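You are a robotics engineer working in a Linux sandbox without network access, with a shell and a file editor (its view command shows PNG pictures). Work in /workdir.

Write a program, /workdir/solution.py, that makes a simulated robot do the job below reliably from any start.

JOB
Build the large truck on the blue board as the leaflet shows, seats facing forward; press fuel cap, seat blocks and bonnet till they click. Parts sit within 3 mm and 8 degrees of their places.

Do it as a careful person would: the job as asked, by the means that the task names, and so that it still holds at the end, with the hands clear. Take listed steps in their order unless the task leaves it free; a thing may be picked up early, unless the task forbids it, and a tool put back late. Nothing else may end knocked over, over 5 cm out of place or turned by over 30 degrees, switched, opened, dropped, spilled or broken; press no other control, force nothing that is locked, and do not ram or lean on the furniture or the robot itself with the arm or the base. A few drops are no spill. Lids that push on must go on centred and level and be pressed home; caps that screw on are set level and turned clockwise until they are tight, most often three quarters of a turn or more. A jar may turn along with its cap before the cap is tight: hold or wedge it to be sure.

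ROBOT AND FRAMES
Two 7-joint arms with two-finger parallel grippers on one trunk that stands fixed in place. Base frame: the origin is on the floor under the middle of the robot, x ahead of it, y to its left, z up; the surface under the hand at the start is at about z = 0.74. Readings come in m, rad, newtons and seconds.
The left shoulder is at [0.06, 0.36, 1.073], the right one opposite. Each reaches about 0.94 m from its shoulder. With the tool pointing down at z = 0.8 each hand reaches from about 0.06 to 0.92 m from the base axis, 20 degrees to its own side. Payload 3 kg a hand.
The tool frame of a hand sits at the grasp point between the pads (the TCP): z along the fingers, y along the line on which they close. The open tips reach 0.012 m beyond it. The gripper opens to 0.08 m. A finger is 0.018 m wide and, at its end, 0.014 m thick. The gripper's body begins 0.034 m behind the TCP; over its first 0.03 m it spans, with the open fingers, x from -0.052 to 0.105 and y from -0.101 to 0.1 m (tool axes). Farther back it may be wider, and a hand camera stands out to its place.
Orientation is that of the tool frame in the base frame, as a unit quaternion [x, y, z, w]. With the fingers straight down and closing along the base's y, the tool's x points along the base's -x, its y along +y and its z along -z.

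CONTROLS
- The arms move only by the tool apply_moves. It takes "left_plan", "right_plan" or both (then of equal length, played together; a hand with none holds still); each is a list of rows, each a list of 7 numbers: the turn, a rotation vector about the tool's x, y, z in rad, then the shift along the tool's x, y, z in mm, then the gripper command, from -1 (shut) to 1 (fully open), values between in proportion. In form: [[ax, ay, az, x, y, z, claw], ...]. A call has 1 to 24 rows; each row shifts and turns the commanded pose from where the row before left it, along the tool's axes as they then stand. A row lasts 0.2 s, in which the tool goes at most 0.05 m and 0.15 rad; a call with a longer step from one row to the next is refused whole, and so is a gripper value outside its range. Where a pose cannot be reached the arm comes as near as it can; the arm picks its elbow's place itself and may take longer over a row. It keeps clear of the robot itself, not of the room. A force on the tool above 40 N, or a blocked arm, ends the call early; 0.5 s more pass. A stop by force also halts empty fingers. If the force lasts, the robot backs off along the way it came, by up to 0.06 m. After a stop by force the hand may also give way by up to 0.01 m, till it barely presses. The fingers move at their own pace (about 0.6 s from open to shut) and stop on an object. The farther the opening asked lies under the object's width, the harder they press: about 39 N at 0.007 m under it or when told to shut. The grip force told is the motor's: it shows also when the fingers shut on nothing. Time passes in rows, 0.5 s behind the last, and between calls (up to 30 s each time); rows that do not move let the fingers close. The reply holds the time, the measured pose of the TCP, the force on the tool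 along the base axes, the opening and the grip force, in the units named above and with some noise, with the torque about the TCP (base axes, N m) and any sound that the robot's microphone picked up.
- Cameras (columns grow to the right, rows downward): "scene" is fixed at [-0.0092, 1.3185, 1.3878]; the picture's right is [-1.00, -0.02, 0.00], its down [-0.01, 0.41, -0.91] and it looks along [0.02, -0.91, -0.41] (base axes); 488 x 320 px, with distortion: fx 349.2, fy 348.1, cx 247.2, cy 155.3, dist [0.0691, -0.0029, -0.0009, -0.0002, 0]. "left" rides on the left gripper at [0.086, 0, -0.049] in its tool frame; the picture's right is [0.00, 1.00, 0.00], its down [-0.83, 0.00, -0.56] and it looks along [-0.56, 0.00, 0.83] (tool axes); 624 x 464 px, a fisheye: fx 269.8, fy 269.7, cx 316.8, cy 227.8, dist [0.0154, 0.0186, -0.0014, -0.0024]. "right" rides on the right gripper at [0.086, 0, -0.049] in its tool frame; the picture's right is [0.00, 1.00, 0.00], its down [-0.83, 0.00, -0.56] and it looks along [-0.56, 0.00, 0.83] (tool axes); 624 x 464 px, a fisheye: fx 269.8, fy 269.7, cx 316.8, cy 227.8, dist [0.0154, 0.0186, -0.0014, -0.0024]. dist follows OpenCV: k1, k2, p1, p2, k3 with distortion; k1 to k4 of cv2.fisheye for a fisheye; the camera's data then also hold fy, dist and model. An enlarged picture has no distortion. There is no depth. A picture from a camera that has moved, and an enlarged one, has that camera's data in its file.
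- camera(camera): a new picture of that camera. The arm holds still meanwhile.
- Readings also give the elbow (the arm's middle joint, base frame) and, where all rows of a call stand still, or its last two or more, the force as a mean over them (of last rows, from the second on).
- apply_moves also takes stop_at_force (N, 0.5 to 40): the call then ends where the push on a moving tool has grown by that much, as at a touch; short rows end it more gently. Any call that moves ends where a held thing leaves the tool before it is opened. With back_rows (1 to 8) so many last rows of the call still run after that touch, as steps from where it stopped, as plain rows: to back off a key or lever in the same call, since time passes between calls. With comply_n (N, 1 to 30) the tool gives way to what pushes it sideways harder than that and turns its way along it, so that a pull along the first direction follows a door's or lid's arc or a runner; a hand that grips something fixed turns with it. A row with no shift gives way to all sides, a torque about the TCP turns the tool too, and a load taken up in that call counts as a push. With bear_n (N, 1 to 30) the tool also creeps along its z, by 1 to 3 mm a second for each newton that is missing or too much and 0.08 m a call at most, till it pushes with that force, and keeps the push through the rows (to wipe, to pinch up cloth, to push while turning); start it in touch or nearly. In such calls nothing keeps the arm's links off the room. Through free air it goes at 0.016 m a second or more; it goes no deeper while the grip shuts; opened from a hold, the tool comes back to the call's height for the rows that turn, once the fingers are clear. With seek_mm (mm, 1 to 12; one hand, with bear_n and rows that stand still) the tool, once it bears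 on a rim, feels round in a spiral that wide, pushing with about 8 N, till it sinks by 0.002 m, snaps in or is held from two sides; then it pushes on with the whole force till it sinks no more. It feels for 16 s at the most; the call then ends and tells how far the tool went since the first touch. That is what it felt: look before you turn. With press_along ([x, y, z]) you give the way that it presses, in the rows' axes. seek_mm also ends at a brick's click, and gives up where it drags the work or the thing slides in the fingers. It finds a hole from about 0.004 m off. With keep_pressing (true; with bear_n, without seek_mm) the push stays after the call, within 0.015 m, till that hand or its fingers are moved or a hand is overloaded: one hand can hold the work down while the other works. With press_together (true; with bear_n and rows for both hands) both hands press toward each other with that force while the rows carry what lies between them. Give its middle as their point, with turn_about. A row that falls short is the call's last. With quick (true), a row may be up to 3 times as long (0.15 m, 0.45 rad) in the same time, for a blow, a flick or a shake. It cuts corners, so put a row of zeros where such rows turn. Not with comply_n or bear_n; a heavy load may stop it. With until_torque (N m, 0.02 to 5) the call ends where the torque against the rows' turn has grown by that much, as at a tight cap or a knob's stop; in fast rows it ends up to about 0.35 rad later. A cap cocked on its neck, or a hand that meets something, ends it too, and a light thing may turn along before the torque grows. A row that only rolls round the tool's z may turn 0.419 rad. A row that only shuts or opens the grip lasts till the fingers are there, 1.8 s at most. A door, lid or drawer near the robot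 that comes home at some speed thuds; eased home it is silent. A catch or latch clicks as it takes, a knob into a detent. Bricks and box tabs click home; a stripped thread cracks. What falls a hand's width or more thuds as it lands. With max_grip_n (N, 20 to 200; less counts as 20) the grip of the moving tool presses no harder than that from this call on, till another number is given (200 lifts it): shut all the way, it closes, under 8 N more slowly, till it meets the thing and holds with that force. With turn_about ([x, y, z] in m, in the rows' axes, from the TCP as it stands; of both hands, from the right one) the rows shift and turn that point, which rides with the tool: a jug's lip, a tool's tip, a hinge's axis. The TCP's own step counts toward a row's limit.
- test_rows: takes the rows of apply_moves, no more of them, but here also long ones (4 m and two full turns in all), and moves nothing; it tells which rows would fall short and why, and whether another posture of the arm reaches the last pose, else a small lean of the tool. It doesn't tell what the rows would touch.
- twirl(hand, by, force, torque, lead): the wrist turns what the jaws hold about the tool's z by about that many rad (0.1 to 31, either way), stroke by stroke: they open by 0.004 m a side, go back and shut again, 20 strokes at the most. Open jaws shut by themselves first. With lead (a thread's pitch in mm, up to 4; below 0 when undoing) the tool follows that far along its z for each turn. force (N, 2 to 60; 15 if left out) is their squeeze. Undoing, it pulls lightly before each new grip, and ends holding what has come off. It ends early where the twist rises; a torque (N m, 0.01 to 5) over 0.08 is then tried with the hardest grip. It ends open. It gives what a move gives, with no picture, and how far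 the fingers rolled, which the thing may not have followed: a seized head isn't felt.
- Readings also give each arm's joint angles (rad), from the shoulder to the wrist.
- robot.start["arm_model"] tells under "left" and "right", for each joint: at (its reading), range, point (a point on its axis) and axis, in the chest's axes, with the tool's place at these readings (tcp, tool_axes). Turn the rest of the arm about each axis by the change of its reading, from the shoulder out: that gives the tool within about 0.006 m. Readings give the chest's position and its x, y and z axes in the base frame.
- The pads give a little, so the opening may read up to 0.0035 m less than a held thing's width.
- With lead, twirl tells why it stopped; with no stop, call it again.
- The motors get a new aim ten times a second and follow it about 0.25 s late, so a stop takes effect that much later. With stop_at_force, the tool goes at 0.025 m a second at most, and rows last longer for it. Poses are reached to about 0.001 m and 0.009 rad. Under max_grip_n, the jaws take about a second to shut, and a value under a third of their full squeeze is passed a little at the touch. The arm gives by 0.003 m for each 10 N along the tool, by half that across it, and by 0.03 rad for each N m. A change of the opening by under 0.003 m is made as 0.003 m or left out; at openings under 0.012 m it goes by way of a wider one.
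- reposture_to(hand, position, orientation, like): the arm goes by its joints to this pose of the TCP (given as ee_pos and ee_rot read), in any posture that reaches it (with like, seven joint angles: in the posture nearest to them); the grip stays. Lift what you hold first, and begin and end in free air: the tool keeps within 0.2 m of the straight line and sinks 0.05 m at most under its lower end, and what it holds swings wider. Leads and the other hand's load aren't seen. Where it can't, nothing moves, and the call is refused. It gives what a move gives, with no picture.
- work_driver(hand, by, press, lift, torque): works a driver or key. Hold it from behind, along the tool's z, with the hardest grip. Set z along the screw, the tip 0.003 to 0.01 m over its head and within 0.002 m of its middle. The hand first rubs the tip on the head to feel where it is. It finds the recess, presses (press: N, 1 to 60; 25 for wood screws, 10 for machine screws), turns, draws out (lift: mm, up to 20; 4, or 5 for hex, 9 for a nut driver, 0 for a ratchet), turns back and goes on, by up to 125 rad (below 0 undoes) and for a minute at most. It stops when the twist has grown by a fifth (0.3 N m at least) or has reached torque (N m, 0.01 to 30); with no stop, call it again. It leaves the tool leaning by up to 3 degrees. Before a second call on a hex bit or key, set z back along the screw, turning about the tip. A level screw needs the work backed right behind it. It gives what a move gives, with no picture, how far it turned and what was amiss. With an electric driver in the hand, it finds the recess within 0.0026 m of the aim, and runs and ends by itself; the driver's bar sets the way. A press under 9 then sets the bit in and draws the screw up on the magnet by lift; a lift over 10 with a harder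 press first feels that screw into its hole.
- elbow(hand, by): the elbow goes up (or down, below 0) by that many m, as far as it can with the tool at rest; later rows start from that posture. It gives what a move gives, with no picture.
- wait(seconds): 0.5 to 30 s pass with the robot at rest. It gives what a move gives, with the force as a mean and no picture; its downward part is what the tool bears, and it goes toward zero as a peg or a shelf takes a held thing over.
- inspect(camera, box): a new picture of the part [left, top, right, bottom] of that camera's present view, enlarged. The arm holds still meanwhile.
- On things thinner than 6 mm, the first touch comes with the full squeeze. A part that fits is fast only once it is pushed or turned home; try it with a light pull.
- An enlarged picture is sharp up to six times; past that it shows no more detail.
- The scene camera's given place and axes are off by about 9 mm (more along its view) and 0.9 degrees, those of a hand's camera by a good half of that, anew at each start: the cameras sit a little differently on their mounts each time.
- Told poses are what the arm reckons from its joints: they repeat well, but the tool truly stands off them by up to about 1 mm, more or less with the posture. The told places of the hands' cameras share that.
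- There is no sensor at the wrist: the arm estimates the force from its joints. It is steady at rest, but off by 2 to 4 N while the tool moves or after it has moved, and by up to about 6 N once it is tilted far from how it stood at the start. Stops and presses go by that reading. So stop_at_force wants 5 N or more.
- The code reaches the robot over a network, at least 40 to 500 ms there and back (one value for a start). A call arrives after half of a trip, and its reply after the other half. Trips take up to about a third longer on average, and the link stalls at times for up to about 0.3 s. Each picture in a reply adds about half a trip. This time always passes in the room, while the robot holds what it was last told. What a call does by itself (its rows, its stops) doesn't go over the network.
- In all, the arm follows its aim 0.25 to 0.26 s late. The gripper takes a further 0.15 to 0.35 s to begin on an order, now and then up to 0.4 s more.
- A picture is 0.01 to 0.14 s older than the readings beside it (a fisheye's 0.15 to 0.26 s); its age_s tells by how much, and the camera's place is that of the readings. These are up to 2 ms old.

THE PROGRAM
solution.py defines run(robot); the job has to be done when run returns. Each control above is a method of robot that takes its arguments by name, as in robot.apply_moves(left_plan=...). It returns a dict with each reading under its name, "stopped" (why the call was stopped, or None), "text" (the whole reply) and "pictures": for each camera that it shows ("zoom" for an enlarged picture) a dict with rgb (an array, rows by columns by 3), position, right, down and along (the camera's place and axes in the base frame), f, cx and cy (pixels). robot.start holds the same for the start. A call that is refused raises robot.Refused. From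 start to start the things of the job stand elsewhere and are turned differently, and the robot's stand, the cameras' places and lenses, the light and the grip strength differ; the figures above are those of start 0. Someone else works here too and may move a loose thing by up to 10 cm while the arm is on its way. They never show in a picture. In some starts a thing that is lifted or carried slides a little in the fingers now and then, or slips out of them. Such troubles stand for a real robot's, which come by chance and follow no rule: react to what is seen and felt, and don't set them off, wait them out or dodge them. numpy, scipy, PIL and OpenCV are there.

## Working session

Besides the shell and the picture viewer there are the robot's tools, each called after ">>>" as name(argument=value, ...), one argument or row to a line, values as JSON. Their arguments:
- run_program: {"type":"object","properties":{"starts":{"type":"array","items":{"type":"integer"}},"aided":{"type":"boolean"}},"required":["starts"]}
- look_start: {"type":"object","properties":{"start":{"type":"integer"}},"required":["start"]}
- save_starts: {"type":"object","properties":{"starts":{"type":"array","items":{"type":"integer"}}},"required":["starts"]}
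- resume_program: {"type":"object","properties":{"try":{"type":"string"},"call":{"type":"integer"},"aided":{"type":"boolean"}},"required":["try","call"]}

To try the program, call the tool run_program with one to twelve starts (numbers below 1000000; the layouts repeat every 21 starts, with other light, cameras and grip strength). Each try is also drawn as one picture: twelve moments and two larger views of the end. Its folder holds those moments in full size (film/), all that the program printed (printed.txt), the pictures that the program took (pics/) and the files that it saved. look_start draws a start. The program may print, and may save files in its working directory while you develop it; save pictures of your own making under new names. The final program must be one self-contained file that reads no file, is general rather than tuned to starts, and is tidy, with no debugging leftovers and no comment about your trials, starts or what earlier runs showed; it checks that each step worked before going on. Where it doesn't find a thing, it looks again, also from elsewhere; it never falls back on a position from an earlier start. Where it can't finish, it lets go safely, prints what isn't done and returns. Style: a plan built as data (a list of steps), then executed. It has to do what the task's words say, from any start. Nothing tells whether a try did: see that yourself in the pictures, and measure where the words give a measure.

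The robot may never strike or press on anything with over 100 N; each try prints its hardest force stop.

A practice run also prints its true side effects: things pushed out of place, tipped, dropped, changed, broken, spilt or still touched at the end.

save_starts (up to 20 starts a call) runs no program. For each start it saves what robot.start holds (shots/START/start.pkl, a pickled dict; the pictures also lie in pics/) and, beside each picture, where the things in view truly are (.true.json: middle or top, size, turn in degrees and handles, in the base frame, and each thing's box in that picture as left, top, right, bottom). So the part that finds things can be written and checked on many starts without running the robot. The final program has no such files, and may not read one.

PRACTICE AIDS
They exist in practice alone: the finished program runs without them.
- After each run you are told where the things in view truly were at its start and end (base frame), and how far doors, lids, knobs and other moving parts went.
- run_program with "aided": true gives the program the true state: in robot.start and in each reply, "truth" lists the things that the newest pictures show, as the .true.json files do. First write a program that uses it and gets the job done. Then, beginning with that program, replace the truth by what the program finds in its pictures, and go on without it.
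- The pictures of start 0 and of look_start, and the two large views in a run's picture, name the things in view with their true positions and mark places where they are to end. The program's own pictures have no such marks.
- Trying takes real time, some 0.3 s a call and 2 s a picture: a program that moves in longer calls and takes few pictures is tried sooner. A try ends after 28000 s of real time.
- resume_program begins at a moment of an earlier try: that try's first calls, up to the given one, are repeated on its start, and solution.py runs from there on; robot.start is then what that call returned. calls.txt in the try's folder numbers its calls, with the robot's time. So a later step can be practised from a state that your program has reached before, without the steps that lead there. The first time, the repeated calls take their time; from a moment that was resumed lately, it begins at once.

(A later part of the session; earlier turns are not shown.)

```bash
cd /workdir && cat src/e_scene.py src/f_setup.py
```

```text
# ---------------------------------------------------------------- what is where, and moving through it

class Relief:
    """A height map of the scene, kept with several safety margins."""
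    MARGINS = np.array([0, 1, 2, 4, 8, 20])
    SIZE = np.array([900, 1400])

    def __init__(self, site, rasters):
        self.first = np.round(site[:2, 3] / MM).astype(int) - [400, 700]
        self.table = site[2, 3] + TABLE_LEVEL * MM
        self.heights = np.full(self.SIZE, self.table, np.float32)
        for _, top, first in rasters:
            start = first - self.first
            low, high = np.clip(start, 0, self.SIZE), np.clip(start + top.shape, 0, self.SIZE)
            if (high > low).all():
                window = self.heights[low[0]:high[0], low[1]:high[1]]
                np.maximum(window, top[low[0] - start[0]:high[0] - start[0], low[1] - start[1]:high[1] - start[1]], window)
        kernels = [cv2.getStructuringElement(form, (3, 3)) for form in (cv2.MORPH_CROSS, cv2.MORPH_RECT)]
        grown, self.levels = self.heights, []
        for margin in range(1, self.MARGINS[-1] + 1):
            grown = cv2.dilate(grown, kernels[margin % 2])
            if margin in self.MARGINS:
                self.levels.append((grown + 0.8 * margin * MM).ravel())

    def cells(self, points):
        x, y = (np.clip((points[..., k] / MM + 0.5).astype(int) - self.first[k] - (points[..., k] < 0), 0, self.SIZE[k] - 1)
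                for k in (0, 1))
        return x * self.SIZE[1] + y

    def height(self, points):
        return self.heights.ravel()[self.cells(points)]

    def shows(self, points, eyes):
        """Which of the points can be seen from each eye."""
        rays = points[:, None] + np.linspace(0.03, 0.6, 30)[:, None] * (eyes[:, None, None] - points[:, None])
        return (self.height(rays) < rays[..., 2]).all(-1)

    def room(self, points):
        """The margin in millimetres that each set of points keeps."""
        cells = self.cells(points)
        return self.MARGINS[sum((level[cells] <= points[..., 2]).all(-1).astype(int) for level in self.levels)]


@dataclass(eq=False)
class Part:
    kind: str
    pose: np.ndarray = None
    last_seen: np.ndarray = None
    built: bool = False
    failures: int = 0

    @property
    def shape(self):
        return SHAPES[self.kind]

    @property
    def centre(self):
        return moved(self.pose, self.shape.centre)

    def lose(self, point):
        self.pose, self.last_seen, self.built = None, point, False


TRUCK_FIT = 0.3


class Scene:
    """The fixed things, the parts and the arms. A part has no pose while it is held or lost."""
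    BALL = LINK_RADIUS * np.vstack([np.eye(3), -np.eye(3), unit(np.array(list(itertools.product(SIDES, SIDES, [-1.0]))))])

    def __init__(self, robot):
        readings = dict(robot.start)
        self.arms = left, right = [Arm(robot, hand, readings) for hand in ("left", "right")]
        left.other, right.other = right, left
        self.site = self.truck = self.leaflet = self.current = None
        self.parts = [Part(kind) for kind, count in COUNTS.items() for _ in range(count)]
        self.rasters = {}

    def loose_things(self, without=None):
        """The parts that lie or are held somewhere known, as (shape, pose) pairs."""
        lying = [(part.shape, part.pose) for part in self.parts if part.pose is not None and part is not without]
        return lying + [(arm.load.shape, arm.load_pose) for arm in self.arms if arm.load not in (None, without)]

    def lost(self):
        return [part for part in self.parts if part.pose is None and all(part is not arm.load for arm in self.arms)]

    def free_arms(self):
        return [arm for arm in self.arms if not arm.load]

    def obstacles(self, without=None):
        return [(TRUCK, self.truck), (STANDS, self.site), *self.loose_things(without)]

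    def is_on_table(self, points):
        """Whether a part could lie at level positions: not beyond the table's edge or the leaflet's foot."""
        points = np.concatenate([points[..., :2], np.full_like(points[..., :1], self.site[2, 3])], -1)
        possible = moved(inverse(self.site), points)[..., 1] > TABLE_EDGE * MM - 0.01
        return possible if self.leaflet is None else possible & (LEAFLET.distance(moved(inverse(self.leaflet), points)) > 0)

    def relief(self, *without):
        things = {TRUCK: self.truck, STANDS: self.site, BOARD: self.site}
        things.update({LEAFLET_ZONE: self.site} if self.leaflet is None else {LEAFLET: self.leaflet})
        things.update({part: part.pose for part in self.parts if part.pose is not None and part not in without})
        for thing, pose in things.items():
            shape = thing.shape if isinstance(thing, Part) else thing
            if thing not in self.rasters or norm(moved(pose - self.rasters[thing][0], shape.corners)).max() > 0.3 * MM:
                self.rasters[thing] = pose, shape.raster(pose)
        return Relief(self.site, [self.rasters[thing][1] for thing in things])

    def move_truck(self, pose):
        for part in self.parts:
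            if part.built:
                part.pose = pose @ inverse(self.truck) @ part.pose
        self.truck = pose

    @staticmethod
    def hand_points(arm, opening=None):
        """Points on the hand and on what it holds, in the tool's frame."""
        fingers = [moved(pose, FINGER_POINTS) for pose in finger_poses(arm.opening if opening is None else opening)]
        load = [moved(arm.hold, arm.load.shape.hull_points)] if arm.load else []
        return np.vstack([PALM_POINTS, *fingers, *load])

    def gap_to_other(self, arm, poses, joints):
        """How near the arm comes to the other one at each pose."""
        other = arm.other
        links, other_links = arm.links(joints), other.links()[0]
        points, other_points = moved(poses, self.hand_points(arm)[::5]), moved(other.pose, self.hand_points(other)[::5])
        gaps = [norm(links[:, :, None] - other_links).min((1, 2)) - 2 * LINK_RADIUS,
                norm(links[:, :, None] - other_points).min((1, 2)) - LINK_RADIUS,
                norm(points[:, :, None] - other_links).min((1, 2)) - LINK_RADIUS]
        bodies = other.bodies() + ([(other.load.shape, other.load_pose)] if other.load else [])
        return np.min(gaps + [shape.distance(moved(inverse(pose), points)).min(1) for shape, pose in bodies], 0)

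    def arm_is_clear(self, arm, joints, relief):
        return relief.room((arm.links(joints)[:, :, None] + self.BALL).reshape(len(joints), -1, 3)) >= 20

    def route(self, arm, goal, gap):
        """Poses that lead up and across to a place over the goal, as low as is safe; None if there are none."""
        start, points, relief = arm.pose, self.hand_points(arm), self.relief()
        for lift, inward in itertools.product(np.arange(0, 0.32, 0.025), (0, 0.12, -0.12)):
            level = min(start[2, 3], goal[2, 3]) + lift
            first, last = (shifted(pose, max(0, level - pose[2, 3]) * UP) for pose in (start, goal))
            across = arm.line(first, last)
            if inward:
                middle = shifted(across[len(across) // 2], (-inward, 0, 0))
                across = arm.line(first, middle) + arm.line(middle, last)
            checked = np.array([pose for a, b in zip([first, *across], across) for pose in [a, *arm.line(a, b, 15 * MM)]])
            if relief.room(moved(checked, points)).min() < 20:
                continue
            rise = arm.line(start, first, 30 * MM) + [first] if first[2, 3] > start[2, 3] + MM else []
            poses = np.array(rise + across + arm.line(last, goal, 25 * MM))
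            joints, awkward = arm.solve(poses)
            if np.isfinite(awkward).all() and self.arm_is_clear(arm, joints, relief).all():
                if (self.gap_to_other(arm, poses, joints)[len(rise):] > gap).all():
                    return rise + across + [last]
        return None

    def sink(self, arm, start, goal):
        """Comes down to a goal from over it, by feel once it is near anything."""
        poses = np.array([start, *arm.line(start, goal, 5 * MM)])
        near = poses[self.relief().room(moved(poses, self.hand_points(arm))) >= 20].reshape(-1, 4, 4)[-1:]
        for pose in near:
            stopped = not arm.is_at(pose, 2 * MM) and arm.follow([start, *arm.line(start, pose, 20 * MM), pose])
            if stopped:
                return stopped
        return not arm.is_at(goal, 2 * MM) and arm.feel(goal, step=5 * MM)

    def travel(self, arm, goal, gap=25 * MM, make_way=True):
        """Takes the tool to a pose in free air; the other arm makes way if it has to."""
        poses = self.route(arm, goal, gap)
        if poses is not None:
            stopped = arm.follow(poses)
            if not stopped and arm.is_at(poses[-1], 12 * MM):
                sag = arm.links(arm.solve(poses[-1][None])[0])[0, 0, 2] - arm.links()[0, 0, 2]
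                if sag > 0.06:
                    arm.call("elbow", hand=arm.hand, by=float(sag))
                stopped = self.sink(arm, poses[-1], goal)
            if stopped:
                raise Trouble(f"the {arm.hand} hand was stopped: {stopped}")
            if arm.is_at(goal, 4 * MM):
                return
        if not make_way or arm.other.load:
            raise Trouble(f"the {arm.hand} hand has no clear way")
        self.park(arm.other)
        self.travel(arm, goal, gap, make_way=False)

    def park(self, arm):
        home = frame((0.36, 0.6 * arm.side, self.site[2, 3] + 0.32), pointing(30 * arm.side))
        if not arm.is_at(home, 0.02):
            self.travel(arm, home, gap=5 * MM, make_way=False)

    def rise_clear(self, arm):
        """Takes the tool straight up until it is well clear of everything."""
        points = np.vstack([self.hand_points(arm), self.hand_points(arm, FULL_OPENING)])
        poses = shifted(arm.pose, np.arange(0, 0.2, 0.005)[:, None] * UP)
        goal = poses[np.argmax(self.relief().room(moved(poses, points)) >= 20)]
        if goal[2, 3] > arm.pose[2, 3] + MM:
            arm.glide(goal, settle=0)

    def look(self, arm, target, radius):
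        """A view round a point from where the arm is, set right by the fixed things in it."""
        camera = arm.pose @ arm.mount
        across = unit(np.cross(target - camera[:3, 3], camera[:3, :2].T))
        view = arm.picture(target + radius * np.vstack([across, -across]))
        told, things = view.pose, self.loose_things()

        def registered(shift):
            view.pose = told
            return register(view, self.site, shifted(self.truck, shift), things, 3 * MM, (MM, 0.003), arm.told[:3, 3],
                            play=(0.6 * MM, 0.004)), view.pose

        results = [registered(0)]
        if results[0][0].count > 150 and results[0][0].score < TRUCK_FIT:
            results += [result for result in map(registered, likely_shifts(view, self.truck, things))
                        if result[0].score > 1.25 * results[0][0].score]
        truck, view.pose = max(results, key=lambda result: result[0].score)
        if truck.count > 60:
            self.move_truck(truck.pose)
        arm.error = view.pose @ inverse(told)
        view.blockers = arm.blockers()
        log("look", arm.hand, truck.score, truck.count, len(results), difference(arm.pose, arm.told) * 1e3, (difference(self.truck, self.site) * 1e3)[[0, 1, 5]]); save_view(view, scene=self)  #dev
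        return view

    def vantage(self, arms, target, distance, rate):
        """The arm and pose that look at a point best; rate gives the cost of each place for the camera."""
        slants = [(0, 0)] + [(slant, azimuth) for slant in (15, 30, 45, 56, 66) for azimuth in range(0, 360, 30)]
        eyes = target + distance * np.array([at(yaw=azimuth, pitch=slant)[:3, 2] for slant, azimuth in slants])
        rotations = np.array([pointing(yaw, pitch) for yaw in range(0, 360, 30) for pitch in (-35, -15, 0, 20)])
        rated, relief, choices = np.repeat(rate(eyes), len(rotations)), self.relief(), []
        for arm in arms:
            poses = arm.camera_at(eyes[:, None], rotations).reshape(-1, 4, 4)
            sight = unit((inverse(poses @ arm.mount) @ np.r_[target, 1])[:, :3])
            off_centre = np.hypot(sight[:, 0] / 0.55, (sight[:, 1] + 0.22) / 0.36)
            turn = np.abs(arm.unwound(poses)[1] - arm.unwound(arm.pose)[1])
            cost = rated + 0.5 * off_centre ** 2 + 0.25 * turn + 2 * norm(poses[:, :3, 3] - arm.pose[:3, 3])
            cost += 10 * max(0, -arm.side * target[1])
            index = np.flatnonzero((off_centre < 1) & (sight[:, 2] > 0) & np.isfinite(cost))
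            index = index[relief.room(moved(poses[index], self.hand_points(arm)[::3])) >= 20]
            index = index[np.argsort(cost[index])[:250]]
            if len(index):
                joints, awkward = arm.solve(poses[index])
                gap = self.gap_to_other(arm, poses[index], joints)
                usable = self.arm_is_clear(arm, joints, relief) & ((gap > 40 * MM) | (arm.other.load is None))
                cost = np.where(usable, cost[index] + awkward + (gap < 40 * MM), np.inf)
                choices.append((cost.min(), arm, poses[index[cost.argmin()]]))
        cost, arm, pose = min(choices, key=lambda choice: choice[0], default=(np.inf, None, None))
        if not np.isfinite(cost):
            raise Trouble("no camera gets a view of the place")
        return arm, pose

    def view_of(self, target, distance, radius, rate=None):
        """Goes to a good place for a camera, by default straight overhead, and takes a view."""
        arm, pose = self.vantage(self.free_arms(), target, distance,
                                 rate or (lambda eyes: 30 * (1 - unit(eyes - target)[:, 2])))
        self.travel(arm, pose)
        return self.look(arm, target, radius)


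# ---------------------------------------------------------------- finding the board and trimming the cameras

NOMINAL_BOARD_HEIGHT = 0.745


def board_rim(margin):
    """Points all round the board, a margin in millimetres outside its edge, in the truck's frame."""
    (x0, x1), (y0, y1) = BOARD_X, BOARD_Y
    points = [(x, y, 0) for x in np.linspace(x0 + 15, x1 - 15, 40) for y in (y0 - margin, y1 + margin)]
    points += [(x, y, 0) for y in np.linspace(y0 + 15, y1 - 15, 30) for x in (x0 - margin, x1 + margin)]
    return np.array(points) * MM


def find_board(scene):
    """Finds the site roughly, as the place where the blue ends all round."""
    for reach, height in ((0.42, 1.12), (0.34, 1.2), (0.5, 1.2)):
        for arm in scene.arms:
            goal = frame((reach, 0.27 * arm.side, height), pointing(0, 15))
            arm.follow(arm.line(arm.pose, shifted(arm.pose, 0.03 * UP)) + arm.line(shifted(arm.pose, 0.03 * UP), goal) + [goal] * 2)
        pictures = [arm.robot.camera(camera=arm.hand)["pictures"][arm.hand] for arm in scene.arms]

        def contrast(sites, margin):
            total = 0
            for arm, picture in zip(scene.arms, pictures):
                colour = cv2.GaussianBlur(np.log(picture["rgb"].astype(np.float32) + 10), (0, 0), 1)
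                blue = np.clip((colour[..., 2] - colour[..., 0] - 0.1) / 0.35, 0, 1)
                inner, outer = (cv2.remap(blue, arm.fisheye(moved(sites, board_rim(m)), camera_pose(picture)).astype(np.float32),
                                          None, cv2.INTER_LINEAR) for m in (-margin, margin))
                total = total + (inner * (1 - outer)).mean(1) / 2
            return total

        site = at(550, 0, NOMINAL_BOARD_HEIGHT / MM, yaw=-90)
        for step, count in ((12, 27), (2, 10)):
            grid = np.arange(-count, count + 1) * step * MM
            sites = shifted(site, np.array([(x, y, 0) for x in grid for y in grid]))
            scores = contrast(sites, max(step, 6))
            site = sites[scores.argmax()]
        if scores.max() > 0.15:
            return site
    raise Trouble("the blue board was not found")


def lock_on(view, site):
    """Registers a view of the truck whose pose may be a centimetre or two off; returns how well it fits."""
    start, results = view.pose, [(0.0, view.pose)]
    for shift in likely_shifts(view, site, []):
        view.pose = shifted(start, -shift)
        results.append((register(view, site, site, [], 5 * MM, (0.01, 0.02), view.eye).score, view.pose))
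    score, view.pose = max(results, key=lambda result: result[0])
    return score


def wood_colour(view, site):
    """The colour that the truck's top has in a view, without its brightness."""
    points = moved(site, TRUCK.skin[(TRUCK.skin_normals[:, 2] > 0.99) & (TRUCK.skin[:, 2] > 60 * MM)])
    colour = np.median(view.read(view.project(points[view.sees(points, [])])[0][None])[0], 0)
    return colour - colour.mean()


def calibrate(scene):
    """Looks at the truck from several sides to learn the site and how the cameras sit on the hands."""
    scene.site = scene.truck = find_board(scene)
    sightings, centre = [], moved(scene.site, np.array([0, 0, 0.04]))
    for number, arm in enumerate(scene.arms):
        scene.park(arm.other)
        colours = []
        for yaw, pitch in ((20, -15), (-30, 25), (-100, -15), (-165, 15), (-120, 5), (-60, 0), (0, 0)):
            rotation = pointing(yaw * arm.side, pitch)
            pose = arm.camera_at(centre - 0.27 * rotation @ unit(np.array([-0.42, 0, 1])), rotation)
            if len(colours) >= 4 or arm.solve(pose[None])[1][0] > 2.5:
                continue
            try:
                scene.travel(arm, pose)
            except Trouble:
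                continue
            view = arm.picture(moved(scene.site, TRUCK.corners))
            told = view.pose
            if lock_on(view, scene.site) > 0.2:
                sightings.append((number, told, view.pose))
                colours.append(wood_colour(view, scene.site))
        if len(colours) < 2:
            raise Trouble(f"the {arm.hand} camera does not make out the truck")
        arm.white = np.median(colours, 0)

    def corrections(values):
        mounts = [nudge(values[k:k + 6], np.zeros(3)) for k in (0, 6)]
        return mounts, nudge(np.r_[values[12:15], 0, 0, values[15]], centre)

    def misfit(values):
        mounts, site = corrections(values)
        misses = [difference(site @ seen, told @ mounts[number]) for number, told, seen in sightings]
        return np.r_[np.ravel(misses / np.repeat([0.7 * MM, 0.002], 3)), values[:12] / np.tile(np.repeat([5 * MM, 0.01], 3), 2)]

    mounts, site = corrections(least_squares(misfit, np.zeros(16), loss="soft_l1").x)
    scene.site = scene.truck = site @ scene.site
    for arm, mount in zip(scene.arms, mounts):
        arm.mount_error = mount
```

```bash
cd /workdir && cat src/i_skills.py src/j_plan.py
```

```text
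# ---------------------------------------------------------------- taking a part

def refit(scene, part, views):
    """Brings a lying part's pose up to date; it counts as lost if the newest view does not show it."""
    result = best_fit(scene, views[-1:], part, [part.pose])
    log("refit", part.kind, result.score, result.pose is not None and difference(result.pose, part.pose) * 1e3)  #dev
    if result.score < FAIR_FIT:
        part.lose(part.centre)
        raise Trouble(f"the {part.kind} was not where it had been")
    if len(views) > 1:
        result = fit(views, part.shape, part.pose, scene.obstacles(part), 2.5 * MM, slack=(0.004, 0.2))
        log("  joint", result.score, difference(result.pose, part.pose) * 1e3, rep(inverse(scene.site) @ result.pose))  #dev
    part.pose = result.pose


def measure(scene, part):
    """Looks at a lying part from two sides and returns the views."""
    views = [close_look(scene, part)]
    refit(scene, part, views)
    views.append(close_look(scene, part, unit(views[0].eye - part.centre)))
    refit(scene, part, views)
    return views


def field_for(part):
    """The radius of a picture that shows a part and enough round it."""
    return 0.055 + 0.5 * part.shape.radius


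def close_on(grip, part, pose):
    """Goes in from the stand-off and shuts the fingers on a part at a pose."""
    arm, goal = grip.arm, pose @ grip.grasp
    arm.feel(goal, force=10, step=5 * MM, via=backed(goal, STANDOFF - 4 * MM))
    if arm.is_at(goal, 2.5 * MM):
        arm.open_to(0)
        slip = difference(inverse(goal) @ arm.pose, np.eye(4)) * [1, 0, 1, 0, 1, 0]
        log("closed", arm.opening * 1e3, grip.width * 1e3, slip * 1e3, arm.reading("force"))  #dev
        if max(grip.width / 2, grip.width - 4.5 * MM) < arm.opening < grip.width + grip.extra + 2.5 * MM:
            arm.load, arm.hold, arm.width, part.pose = part, inverse(grip.grasp @ nudge(slip, np.zeros(3))), grip.width, None
            return
        arm.open_to(grip.gape)
    arm.glide(backed(arm.pose, STANDOFF))
    raise Trouble(f"the {arm.hand} hand did not get hold of the {part.kind}")


def let_go(arm, gap=RELEASE_GAP):
    """Opens the fingers a little and draws them back."""
    arm.open_to(max(NARROWEST, max(arm.width, arm.opening) + gap))
    arm.load = arm.hold = None
    arm.feel(backed(arm.pose, 15 * MM), force=15, step=5 * MM)
    arm.glide(backed(arm.pose, STANDOFF - 15 * MM))


def pick_up(scene, grip, part, views):
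    arm = grip.arm
    arm.open_to(grip.gape)
    scene.travel(arm, backed(part.pose @ grip.grasp, STANDOFF))
    refit(scene, part, [*views, scene.look(arm, part.centre, field_for(part))])
    close_on(grip, part, part.pose)
    scene.rise_clear(arm)


def put_down(scene, arm):
    """Lays what a hand holds on a free spot of the board."""
    part, place = arm.load, free_place(scene, arm)
    if place is None:
        raise Trouble(f"there is no free spot for the {part.kind}")
    log("put down", part.kind, rep(inverse(scene.site) @ place))  #dev
    scene.travel(arm, shifted(place, 12 * MM * UP) @ inverse(arm.hold))
    arm.feel(shifted(place, -6 * MM * UP) @ inverse(arm.hold), step=2.5 * MM)
    part.pose = arm.load_pose
    let_go(arm, 2 * APPROACH_GAP)
    scene.rise_clear(arm)


def make_room(scene, part, views):
    """Moves a part that is hard to get at into the open, or else a neighbour that is in its way."""
    grip = any_grip(scene, part)
    if grip is None:
        neighbours = [other for other in scene.parts if other is not part and other.pose is not None and not other.built
                      and other.kind not in STAND_POSES and norm(other.centre - part.centre) < other.shape.radius + 0.12]
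        neighbours.sort(key=lambda other: (any_grip(scene, part, other) is None, norm(other.centre - part.centre)))
        neighbour = next((other for other in neighbours if any_grip(scene, other)), None)
        if neighbour is None:
            raise Trouble(f"there is no way to grasp the {part.kind}")
        return make_room(scene, neighbour, measure(scene, neighbour))
    log("aside", part.kind, grip.arm.hand, grip.width * 1e3, grip.extra * 1e3, rep(grip.grasp).round())  #dev
    pick_up(scene, grip, part, views)
    return put_down(scene, grip.arm)


# ---------------------------------------------------------------- a part in the hand

HOLD_SPREAD = np.array([1.0 * MM, 0.5 * MM, 1.0 * MM, 0.012, 0.03, 0.012])
SLIDES = [at(x, 0, z, pitch=pitch) for x, z in ((0, 0), (0, 4), (0, 8), (0, -4), (4, 0), (-4, 0), (5, 5), (-5, 5))
          for pitch in (0, -9, 9, -20, 20)]


def fit_load(scene, arm, views):
    """Learns from views how the part sits in the fingers, searching wider if it seems to have slid."""
    part, axes = arm.load, np.kron(np.eye(2), arm.pose[:3, :3])
    obstacles, slack = scene.obstacles(part), axes / HOLD_SPREAD ** 2 @ axes.T
    result = fit(views, part.shape, arm.load_pose, obstacles, 3 * MM, slack)
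    log("load", part.kind, result.score, result.count, difference(inverse(arm.pose) @ result.pose, arm.hold) * 1e3)  #dev
    if result.score < 0.3 or apart(part.kind, result.pose, arm.load_pose) > 2.5 * MM:
        slid = max((fit(views, part.shape, arm.pose @ slide @ arm.hold, obstacles, 4 * MM, slack / 9) for slide in SLIDES),
                   key=lambda other: other.score)
        log("  slid?", slid.score, slid.count, difference(inverse(arm.pose) @ slid.pose, arm.hold) * 1e3)  #dev
        result = slid if slid.score > 1.1 * result.score else result
    if result.score > 0.7 * FAIR_FIT:
        arm.hold = inverse(arm.pose) @ result.pose


def post_observer(scene, arm, unlike=None):
    """Puts the free hand's camera where it sees the held part from the side; tells whether that worked."""
    shape, pose, relief = arm.load.shape, arm.load_pose, scene.relief()
    points, centre = moved(pose, shape.points[::max(1, len(shape.points) // 60)]), moved(pose, shape.centre)

    def rate(eyes):
        shows, sight = relief.shows(points, eyes), unit(eyes - centre)
        for body, place in arm.bodies():
            near, far = moved(inverse(place), points), moved(inverse(place), eyes)
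            shows &= ~np.array([body.hides(near, eye, 0.0) for eye in far])
        same = 0 if unlike is None else 6 * np.maximum(0, sight @ unlike - 0.6) / 0.4
        return 8 * (1 - shows.mean(1)) + 5 * (1 - np.abs(sight @ arm.pose[:3, 1])) + same

    for distance in (0.24, 0.32):
        try:
            scene.travel(*scene.vantage([arm.other], centre, distance, rate))
            return True
        except Trouble as trouble:
            log("no observer", trouble)  #dev
            continue
    return False


def views_of(scene, arm, part, pose, observed):
    """Views of a part from a hand and from the observing hand, both true to the truck."""
    centre = moved(pose, part.shape.centre)
    views = [scene.look(arm.other, centre, field_for(part) + 0.02)] if observed else []
    truck, own = scene.truck, scene.look(arm, centre, field_for(part))
    for view in views:
        view.pose = scene.truck @ inverse(truck) @ view.pose
        view.blockers = arm.other.blockers()
    return [*views, own]


def pass_over(scene, move):
    """Hands the part from the first grip to the second."""
    (giver, taker), part = move.grips, move.part
    taker.arm.open_to(taker.gape)
    scene.travel(giver.arm, move.meeting @ inverse(giver.arm.hold))
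    scene.travel(taker.arm, backed(giver.arm.load_pose @ taker.grasp, 0.1), gap=10 * MM)
    taker.arm.glide(backed(giver.arm.load_pose @ taker.grasp, STANDOFF + 0.01))
    views = views_of(scene, taker.arm, part, giver.arm.load_pose, observed=True)
    fit_load(scene, giver.arm, views)
    result = fit(views[-1:], part.shape, giver.arm.load_pose, [], 2 * MM, slack=(MM, 0.004))
    log("pass", result.score, result.count, difference(result.pose, giver.arm.load_pose) * 1e3)  #dev
    held = Grip(giver.arm, inverse(giver.arm.hold), giver.width)
    if apart(part.kind, giver.arm.hold, inverse(giver.grasp)) > 2.5 * MM and not share_part(held, taker.grasp[None], np.array([taker.width])):
        taker.arm.glide(backed(taker.arm.pose, 0.06))
        raise Trouble(f"the {part.kind} slid in the fingers")
    close_on(taker, part, result.pose)
    let_go(giver.arm)
    giver.arm.glide(backed(giver.arm.pose, 0.06))


# ---------------------------------------------------------------- fitting a part

def clear_height(scene, part, target):
    """How high over its target a part is just clear of everything."""
    heights = np.arange(0, 0.1, MM)
    points = moved(shifted(target, heights[:, None] * UP), np.vstack([part.shape.hull_points, part.shape.skin]))
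    return heights[np.argmax(scene.relief().room(points) >= 4)]


class Insertion:
    """Brings a held part into its place, which is given in the truck's frame."""

    def __init__(self, scene, arm, place, clicks):
        self.scene, self.arm, self.part, self.place, self.clicks = scene, arm, arm.load, place, clicks
        self.first_hold, self.observed, self.clicked = arm.hold, False, False
        self.entry = clear_height(scene, self.part, self.target)

    @property
    def target(self):
        return self.scene.truck @ self.place

    @property
    def height(self):
        return self.arm.load_pose[2, 3] - self.target[2, 3]

    def tool(self, height):
        return shifted(self.target, height * UP) @ inverse(self.arm.hold)

    def sight(self):
        arm = self.arm
        fit_load(self.scene, arm, views_of(self.scene, arm, self.part, arm.load_pose, self.observed))
        log("line up", difference(arm.load_pose, self.target) * 1e3)  #dev
        if apart(self.part.kind, arm.hold, self.first_hold) > 4 * MM:
            if np.isinf(stance_costs(self.scene.relief(), self.tool(MM)[None], np.array([arm.width + RELEASE_GAP]))):
                raise Trouble(f"the {self.part.kind} slid in the fingers")

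    def line_up(self):
        """Looks and corrects while coming down, so that the joints do not reverse before the part enters."""
        self.sight()
        for _ in range(3):
            self.arm.feel(self.tool(self.entry), via=self.tool(self.entry + 6 * MM))
            self.sight()
            if self.arm.is_at(self.tool(self.entry), 1.6 * MM):
                return
            self.arm.glide(self.tool(self.entry + 10 * MM), settle=0)

    def is_in(self):
        log("height", difference(self.arm.load_pose, self.target) * 1e3, self.arm.reading("force"))  #dev
        return self.height < (3.5 if self.clicks else 2.5) * MM

    def lower(self, may_seek):
        """Comes down until the part touches; tells whether it has gone in."""
        arm = self.arm
        arm.heard.clear()
        arm.feel(self.tool(-6 * MM), force=7, step=2.5 * MM, via=self.tool(self.entry - 1.5 * MM))
        if not self.is_in():
            arm.feel(shifted(arm.pose, -(self.height + 8 * MM) * UP), force=14, step=2 * MM)
        if may_seek and not self.is_in():
            arm.seek(10)
            arm.ease_off()
        return self.is_in()

    def run(self):
        scene, arm = self.scene, self.arm
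        scene.travel(arm, self.tool(self.entry + 10 * MM))
        for attempt in range(4):
            if attempt != 1:
                unlike = unit(arm.other.pose[:3, 3] - arm.pose[:3, 3]) if attempt else None
                self.observed = post_observer(scene, arm, unlike)
            self.line_up()
            if self.lower(may_seek=attempt > 0):
                self.clicked = self.clicks and press(arm)
                self.is_in()  #dev
                return
            arm.feel(shifted(arm.pose, (self.entry + 10 * MM - self.height) * UP), force=20)
        raise Trouble(f"the {self.part.kind} did not go in")


def press(arm):
    """Presses down, harder each time, until something clicks; tells whether it did."""
    for force in (16, 24, 32):
        if not any("snap" in sound or "click" in sound for sound in arm.heard):
            arm.feel(shifted(arm.pose, -0.022 * UP), force, step=2.5 * MM)
            arm.ease_off()
    return any("snap" in sound or "click" in sound for sound in arm.heard)


def press_on_top(scene, part):
    """Presses a part home with the shut fingertips; tells whether it clicked."""
    top = moved(part.pose, np.r_[0, 0, part.shape.high[2]]) + TIP * UP
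    rotations = np.array([pointing(yaw, pitch) for yaw in range(0, 360, 30) for pitch in (0, -15, 15)])
    poses, relief = frame(top, rotations), scene.relief(part)
    stance = stance_costs(relief, poses, np.zeros(len(poses)))
    costs = np.array([stance + reach_costs(scene, relief, arm, poses) for arm in scene.arms])
    if np.isinf(costs.min()):
        return False
    arm, pose = scene.arms[costs.argmin() // len(poses)], poses[costs.argmin() % len(poses)]
    arm.open_to(0)
    scene.travel(arm, shifted(pose, 10 * MM * UP))
    arm.heard.clear()
    arm.feel(shifted(pose, -8 * MM * UP))
    clicked = press(arm)
    scene.rise_clear(arm)
    return clicked


def placing_error(scene, part, place):
    """How far a part's middle is off its place, and by what angle it is turned."""
    targets = scene.truck @ place @ SYMMETRIES[part.kind]
    turn = norm(difference(targets, part.pose)[:, 3:]).min()
    if part.kind in ("fuel cap", "spare tyre"):
        turn = np.arccos(min(1.0, abs(part.pose[2, 2])))
    return part.centre - moved(targets[0], part.shape.centre), turn


def deliver(scene, move, step):
    """Fits a part that has been picked up, lets go of it and makes sure that it sits right."""
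    part, arm, place = move.part, move.grips[-1].arm, inverse(scene.truck) @ move.target
    if move.meeting is not None:
        pass_over(scene, move)
    insertion = Insertion(scene, arm, place, step.clicks)
    insertion.run()
    part.pose = arm.load_pose
    let_go(arm)
    result = best_fit(scene, views_of(scene, arm, part, part.pose, insertion.observed), part, [insertion.target, part.pose], 3 * MM)
    scene.rise_clear(arm)
    log("CHECK", part.kind, result.score, result.count, result.pose is not None and difference(result.pose, insertion.target) * 1e3, insertion.clicked)  #dev
    if result.score < 0.75 * FAIR_FIT:
        part.lose(part.centre)
        raise Trouble(f"the {part.kind} did not stay in its place")
    part.pose = result.pose
    offset, turn = placing_error(scene, part, place)
    if step.clicks and not insertion.clicked and norm(offset[:2]) < 2.5 * MM:
        if press_on_top(scene, part):
            offset, turn = 0 * offset, 0.0
        elif offset[2] > 0.8 * MM:
            raise Trouble(f"the {part.kind} did not click")
    if norm(offset) > 2.5 * MM or turn > np.radians(5):
        raise Trouble(f"the {part.kind} sits badly")
    part.pose, part.built = insertion.target, True


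# ---------------------------------------------------------------- the plan

@dataclass(eq=False)
class Step:
    """One part to be fitted, with its place in the truck's frame."""
    kind: str
    place: np.ndarray
    clicks: bool = False


PLAN = [
    Step("fuel cap", at(-88, -51, 66), clicks=True),
    *(Step("seat block", at(x, y, 32), clicks=True) for x, y in POCKETS),
    Step("dashboard", at(51, 0, 32)),
    *(Step("seat", at(x, y, 49.5)) for x, y in POCKETS),
    Step("engine", at(106, 0, 44)),
    Step("bonnet", at(106.1, 0, 59.5), clicks=True),
    Step("back panel", at(-66.05, 0, 48)),
    Step("windscreen", at(66.05, 0, 48)),
    *(Step("door", at(x, y, 32)) for x, y in DOORWAYS),
    Step("roof", at(0, 0, 102)),
    Step("spare tyre", at(-107, 0, 54)),
]
MOST_ATTEMPTS = 10


def fetch(scene, step):
    """Picks up a part for a step and returns the move that will take it to its place."""
    for _ in range(4):
        targets = scene.truck @ step.place @ SYMMETRIES[step.kind]
        parts = [part for part in scene.parts if part.kind == step.kind and part.pose is not None and not part.built]
        if not parts:
            raise Trouble(f"no {step.kind} is to be seen")
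        parts.sort(key=lambda part: (norm(part.centre - targets[0, :3, 3]) > 0.06, part.failures, -part.centre[2]))
        part = scene.current = next((part for part in parts[:-1] if best_move(scene, part, targets)), parts[-1])
        views = measure(scene, part)
        move = best_move(scene, part, targets)
        if move is not None and part.failures % 3 < 2:
            log("move", move.cost, [(g.arm.hand, round(g.width * 1e3), rep(g.grasp).round()) for g in move.grips])  #dev
            pick_up(scene, move.grips[0], part, views)
            return move
        make_room(scene, part, views)
        part.failures += part.failures % 3 == 2
    raise Trouble(f"there is no way to bring the {step.kind} to its place")


def next_move(scene, step):
    """Goes on with a part that is still in a hand if that makes sense; else fetches one."""
    for arm in scene.arms:
        if arm.load:
            move = None
            if arm.load.kind == step.kind and (arm.load.failures < 2 or step.kind in STAND_POSES):
                move = onward_move(scene, arm, scene.truck @ step.place @ SYMMETRIES[step.kind])
            if move is not None:
                return move
            put_down(scene, arm)
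    return fetch(scene, step)


def regain(scene):
    """After trouble: finds out what the hands still hold, frees them and looks for what is lost."""
    for arm in scene.arms:
        arm.ease_off()
        if arm.load and arm.opening < max(arm.width / 2, arm.width - 5 * MM):
            if arm.other.load is not arm.load:
                arm.load.lose(arm.pose[:3, 3])
            arm.load = arm.hold = None
    if not scene.free_arms():
        let_go(scene.arms[0])
    for arm in sorted(scene.arms, key=lambda arm: -arm.pose[2, 3]):
        scene.rise_clear(arm)
    for part in scene.lost():
        if part.last_seen is not None and part.pose is None:
            point, part.last_seen = part.last_seen, None
            search_near(scene, point)


def carry_out(scene, step):
    """Tries a step until it has worked; tells whether it has."""
    for attempt in range(MOST_ATTEMPTS):
        try:
            if attempt:
                regain(scene)
            if attempt in (1, 4) and any(part.kind == step.kind for part in scene.lost()):
                survey(scene)
            deliver(scene, next_move(scene, step), step)
            return True
        except Trouble as trouble:
            print(f"{step.kind}: {trouble}")
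            log("Trouble", trouble, traceback.format_exc().splitlines()[-4:-1:2] if "refused" in str(trouble) else "")  #dev
            if scene.current is not None:
                scene.current.failures += 1
    return False


def withdraw(scene):
    """Lays down whatever is still held and takes both hands out of the way."""
    for action in (put_down, Scene.rise_clear, Scene.park):
        for arm in scene.arms:
            try:
                if arm.load or action is not put_down:
                    action(scene, arm)
            except Trouble as trouble:
                print(f"withdrawing: {trouble}")


def run(robot):
    scene, remaining = Scene(robot), list(PLAN)
    try:
        calibrate(scene)
        survey(scene)
    except Trouble as trouble:
        print(f"Nothing is built: {trouble}")
        return
    while remaining and carry_out(scene, remaining[0]):
        remaining.pop(0)
    withdraw(scene)
    print("Not done: " + ", ".join(step.kind for step in remaining) if remaining else "The truck is built.")
```

>>> run_program(
  starts=[0,1],
)

```text
start 0: the program ran to its end; ended at 563 s after 301 calls; force stops 0; side effects: lorry base broken; picture: runs/014_start0/film.png
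truly, at the start (base frame, m): black dashboard middle [0.261, 0.241, 0.772], turned 14.0 degrees; green truck seat middle [0.38, 0.478, 0.76], turned 30.0 degrees; green truck seat middle [0.348, 0.263, 0.766], turned -98.0 degrees; green truck seat middle [0.273, -0.137, 0.766], turned -77.0 degrees; green truck seat middle [0.573, 0.12, 0.76], turned 94.0 degrees; grey engine block middle [0.571, -0.311, 0.754], turned 76.0 degrees; truck windscreen middle [0.355, 0.446, 0.774], turned -90.0 degrees; cab back panel middle [0.355, 0.359, 0.774], turned -90.0 degrees; cab door panel middle [0.55, 0.42, 0.781], turned -90.0 degrees; cab door panel middle [0.55, 0.31, 0.781], turned -90.0 degrees; cab door panel middle [0.485, 0.42, 0.781], turned -90.0 degrees; cab door panel middle [0.485, 0.31, 0.781], turned -90.0 degrees; cab roof middle [0.323, -0.284, 0.756], turned -78.0 degrees; large spare tyre middle [0.547, -0.196, 0.755], turned -86.0 degrees; red fuel cap middle [0.27, 0.101, 0.752], turned 36.0 degrees; slotted seat block middle [0.483, -0.302, 0.754], turned -72.0 degrees
truly, at the end (base frame, m): black dashboard middle [0.261, 0.241, 0.772], turned 14.0 degrees; green truck seat middle [0.38, 0.478, 0.76], turned 30.0 degrees; green truck seat middle [0.348, 0.263, 0.766], turned -98.0 degrees; green truck seat middle [0.273, -0.137, 0.766], turned -77.0 degrees; green truck seat middle [0.573, 0.12, 0.76], turned 94.0 degrees; grey engine block middle [0.571, -0.311, 0.754], turned 76.0 degrees; truck windscreen middle [0.355, 0.446, 0.774], turned -90.0 degrees; cab back panel middle [0.355, 0.359, 0.774], turned -90.0 degrees; cab door panel middle [0.55, 0.42, 0.781], turned -90.0 degrees; cab door panel middle [0.55, 0.31, 0.781], turned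 -90.0 degrees; cab door panel middle [0.485, 0.42, 0.781], turned -90.0 degrees; cab door panel middle [0.485, 0.31, 0.781], turned -90.0 degrees; cab roof middle [0.323, -0.284, 0.756], turned -78.0 degrees; large spare tyre middle [0.547, -0.196, 0.755], turned -86.0 degrees; red fuel cap middle [0.414, 0.153, 0.818], turned -109.0 degrees; slotted seat block middle [5.65, -0.5, -59.991], turned -72.0 degrees
seat block: the left hand was stopped: stopped in row 11 (right hand): the held thing left the tool; the commanded pose is now the measured one
seat block: the seat block was not where it had been
seat block: the seat block was not where it had been
seat block: the seat block was not where it had been
seat block: the seat block was not where it had been
seat block: the seat block was not where it had been
seat block: the seat block was not where it had been
seat block: the seat block was not where it had been
seat block: the right hand did not get hold of the seat block
seat block: the right hand did not get hold of the seat block
FAILED step 2
2 built, t 563 real 543 cpu 167

start 1: the program ran to its end; ended at 705 s after 338 calls; force stops 1, the hardest at 44 N; side effects: none; picture: runs/014_start1/film.png
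truly, at the start (base frame, m): black dashboard middle [0.435, 0.29, 0.772], turned 149.0 degrees; green truck seat middle [0.239, 0.246, 0.755], turned 161.0 degrees; green truck seat middle [0.618, 0.166, 0.755], turned -174.0 degrees; green truck seat middle [0.234, 0.193, 0.755], turned 167.0 degrees; green truck seat middle [0.411, -0.135, 0.765], turned -12.0 degrees; grey engine block middle [0.588, -0.098, 0.754], turned -20.0 degrees; truck windscreen middle [0.355, 0.446, 0.774], turned -90.0 degrees; cab back panel middle [0.355, 0.359, 0.774], turned -90.0 degrees; cab door panel middle [0.55, 0.42, 0.781], turned -90.0 degrees; cab door panel middle [0.55, 0.31, 0.781], turned -90.0 degrees; cab door panel middle [0.485, 0.42, 0.781], turned -90.0 degrees; cab door panel middle [0.485, 0.31, 0.781], turned -90.0 degrees; cab roof middle [0.333, -0.298, 0.756], turned -22.0 degrees; large spare tyre middle [0.485, -0.332, 0.755], turned -173.0 degrees; red fuel cap middle [0.267, 0.028, 0.752], turned -163.0 degrees; slotted seat block middle [0.583, 0.082, 0.754], turned 88.0 degrees
truly, at the end (base frame, m): black dashboard middle [0.435, 0.29, 0.772], turned 149.0 degrees; green truck seat middle [0.239, 0.246, 0.755], turned 161.0 degrees; green truck seat middle [0.618, 0.166, 0.755], turned -174.0 degrees; green truck seat middle [0.234, 0.193, 0.755], turned 167.0 degrees; green truck seat middle [0.411, -0.135, 0.765], turned -12.0 degrees; grey engine block middle [0.588, -0.098, 0.754], turned -20.0 degrees; truck windscreen middle [0.355, 0.446, 0.774], turned -90.0 degrees; cab back panel middle [0.355, 0.359, 0.774], turned -90.0 degrees; cab door panel middle [0.55, 0.42, 0.781], turned -90.0 degrees; cab door panel middle [0.55, 0.31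, 0.781], turned -90.0 degrees; cab door panel middle [0.485, 0.42, 0.781], turned -90.0 degrees; cab door panel middle [0.485, 0.31, 0.781], turned -90.0 degrees; cab roof middle [0.333, -0.298, 0.756], turned -22.0 degrees; large spare tyre middle [0.485, -0.332, 0.755], turned -173.0 degrees; red fuel cap middle [0.413, 0.159, 0.818], turned 71.0 degrees; slotted seat block middle [0.493, 0.062, 0.786], turned 91.0 degrees
seat block: the seat block was not where it had been
dashboard: the right hand has no clear way
dashboard: the right hand has no clear way
dashboard: the right hand has no clear way
dashboard: the right hand has no clear way
dashboard: the right hand has no clear way
dashboard: the right hand has no clear way
dashboard: the right hand has no clear way
dashboard: the right hand has no clear way
dashboard: the right hand has no clear way
dashboard: the right hand has no clear way
FAILED step 5
5 built, t 705 real 654 cpu 142
```

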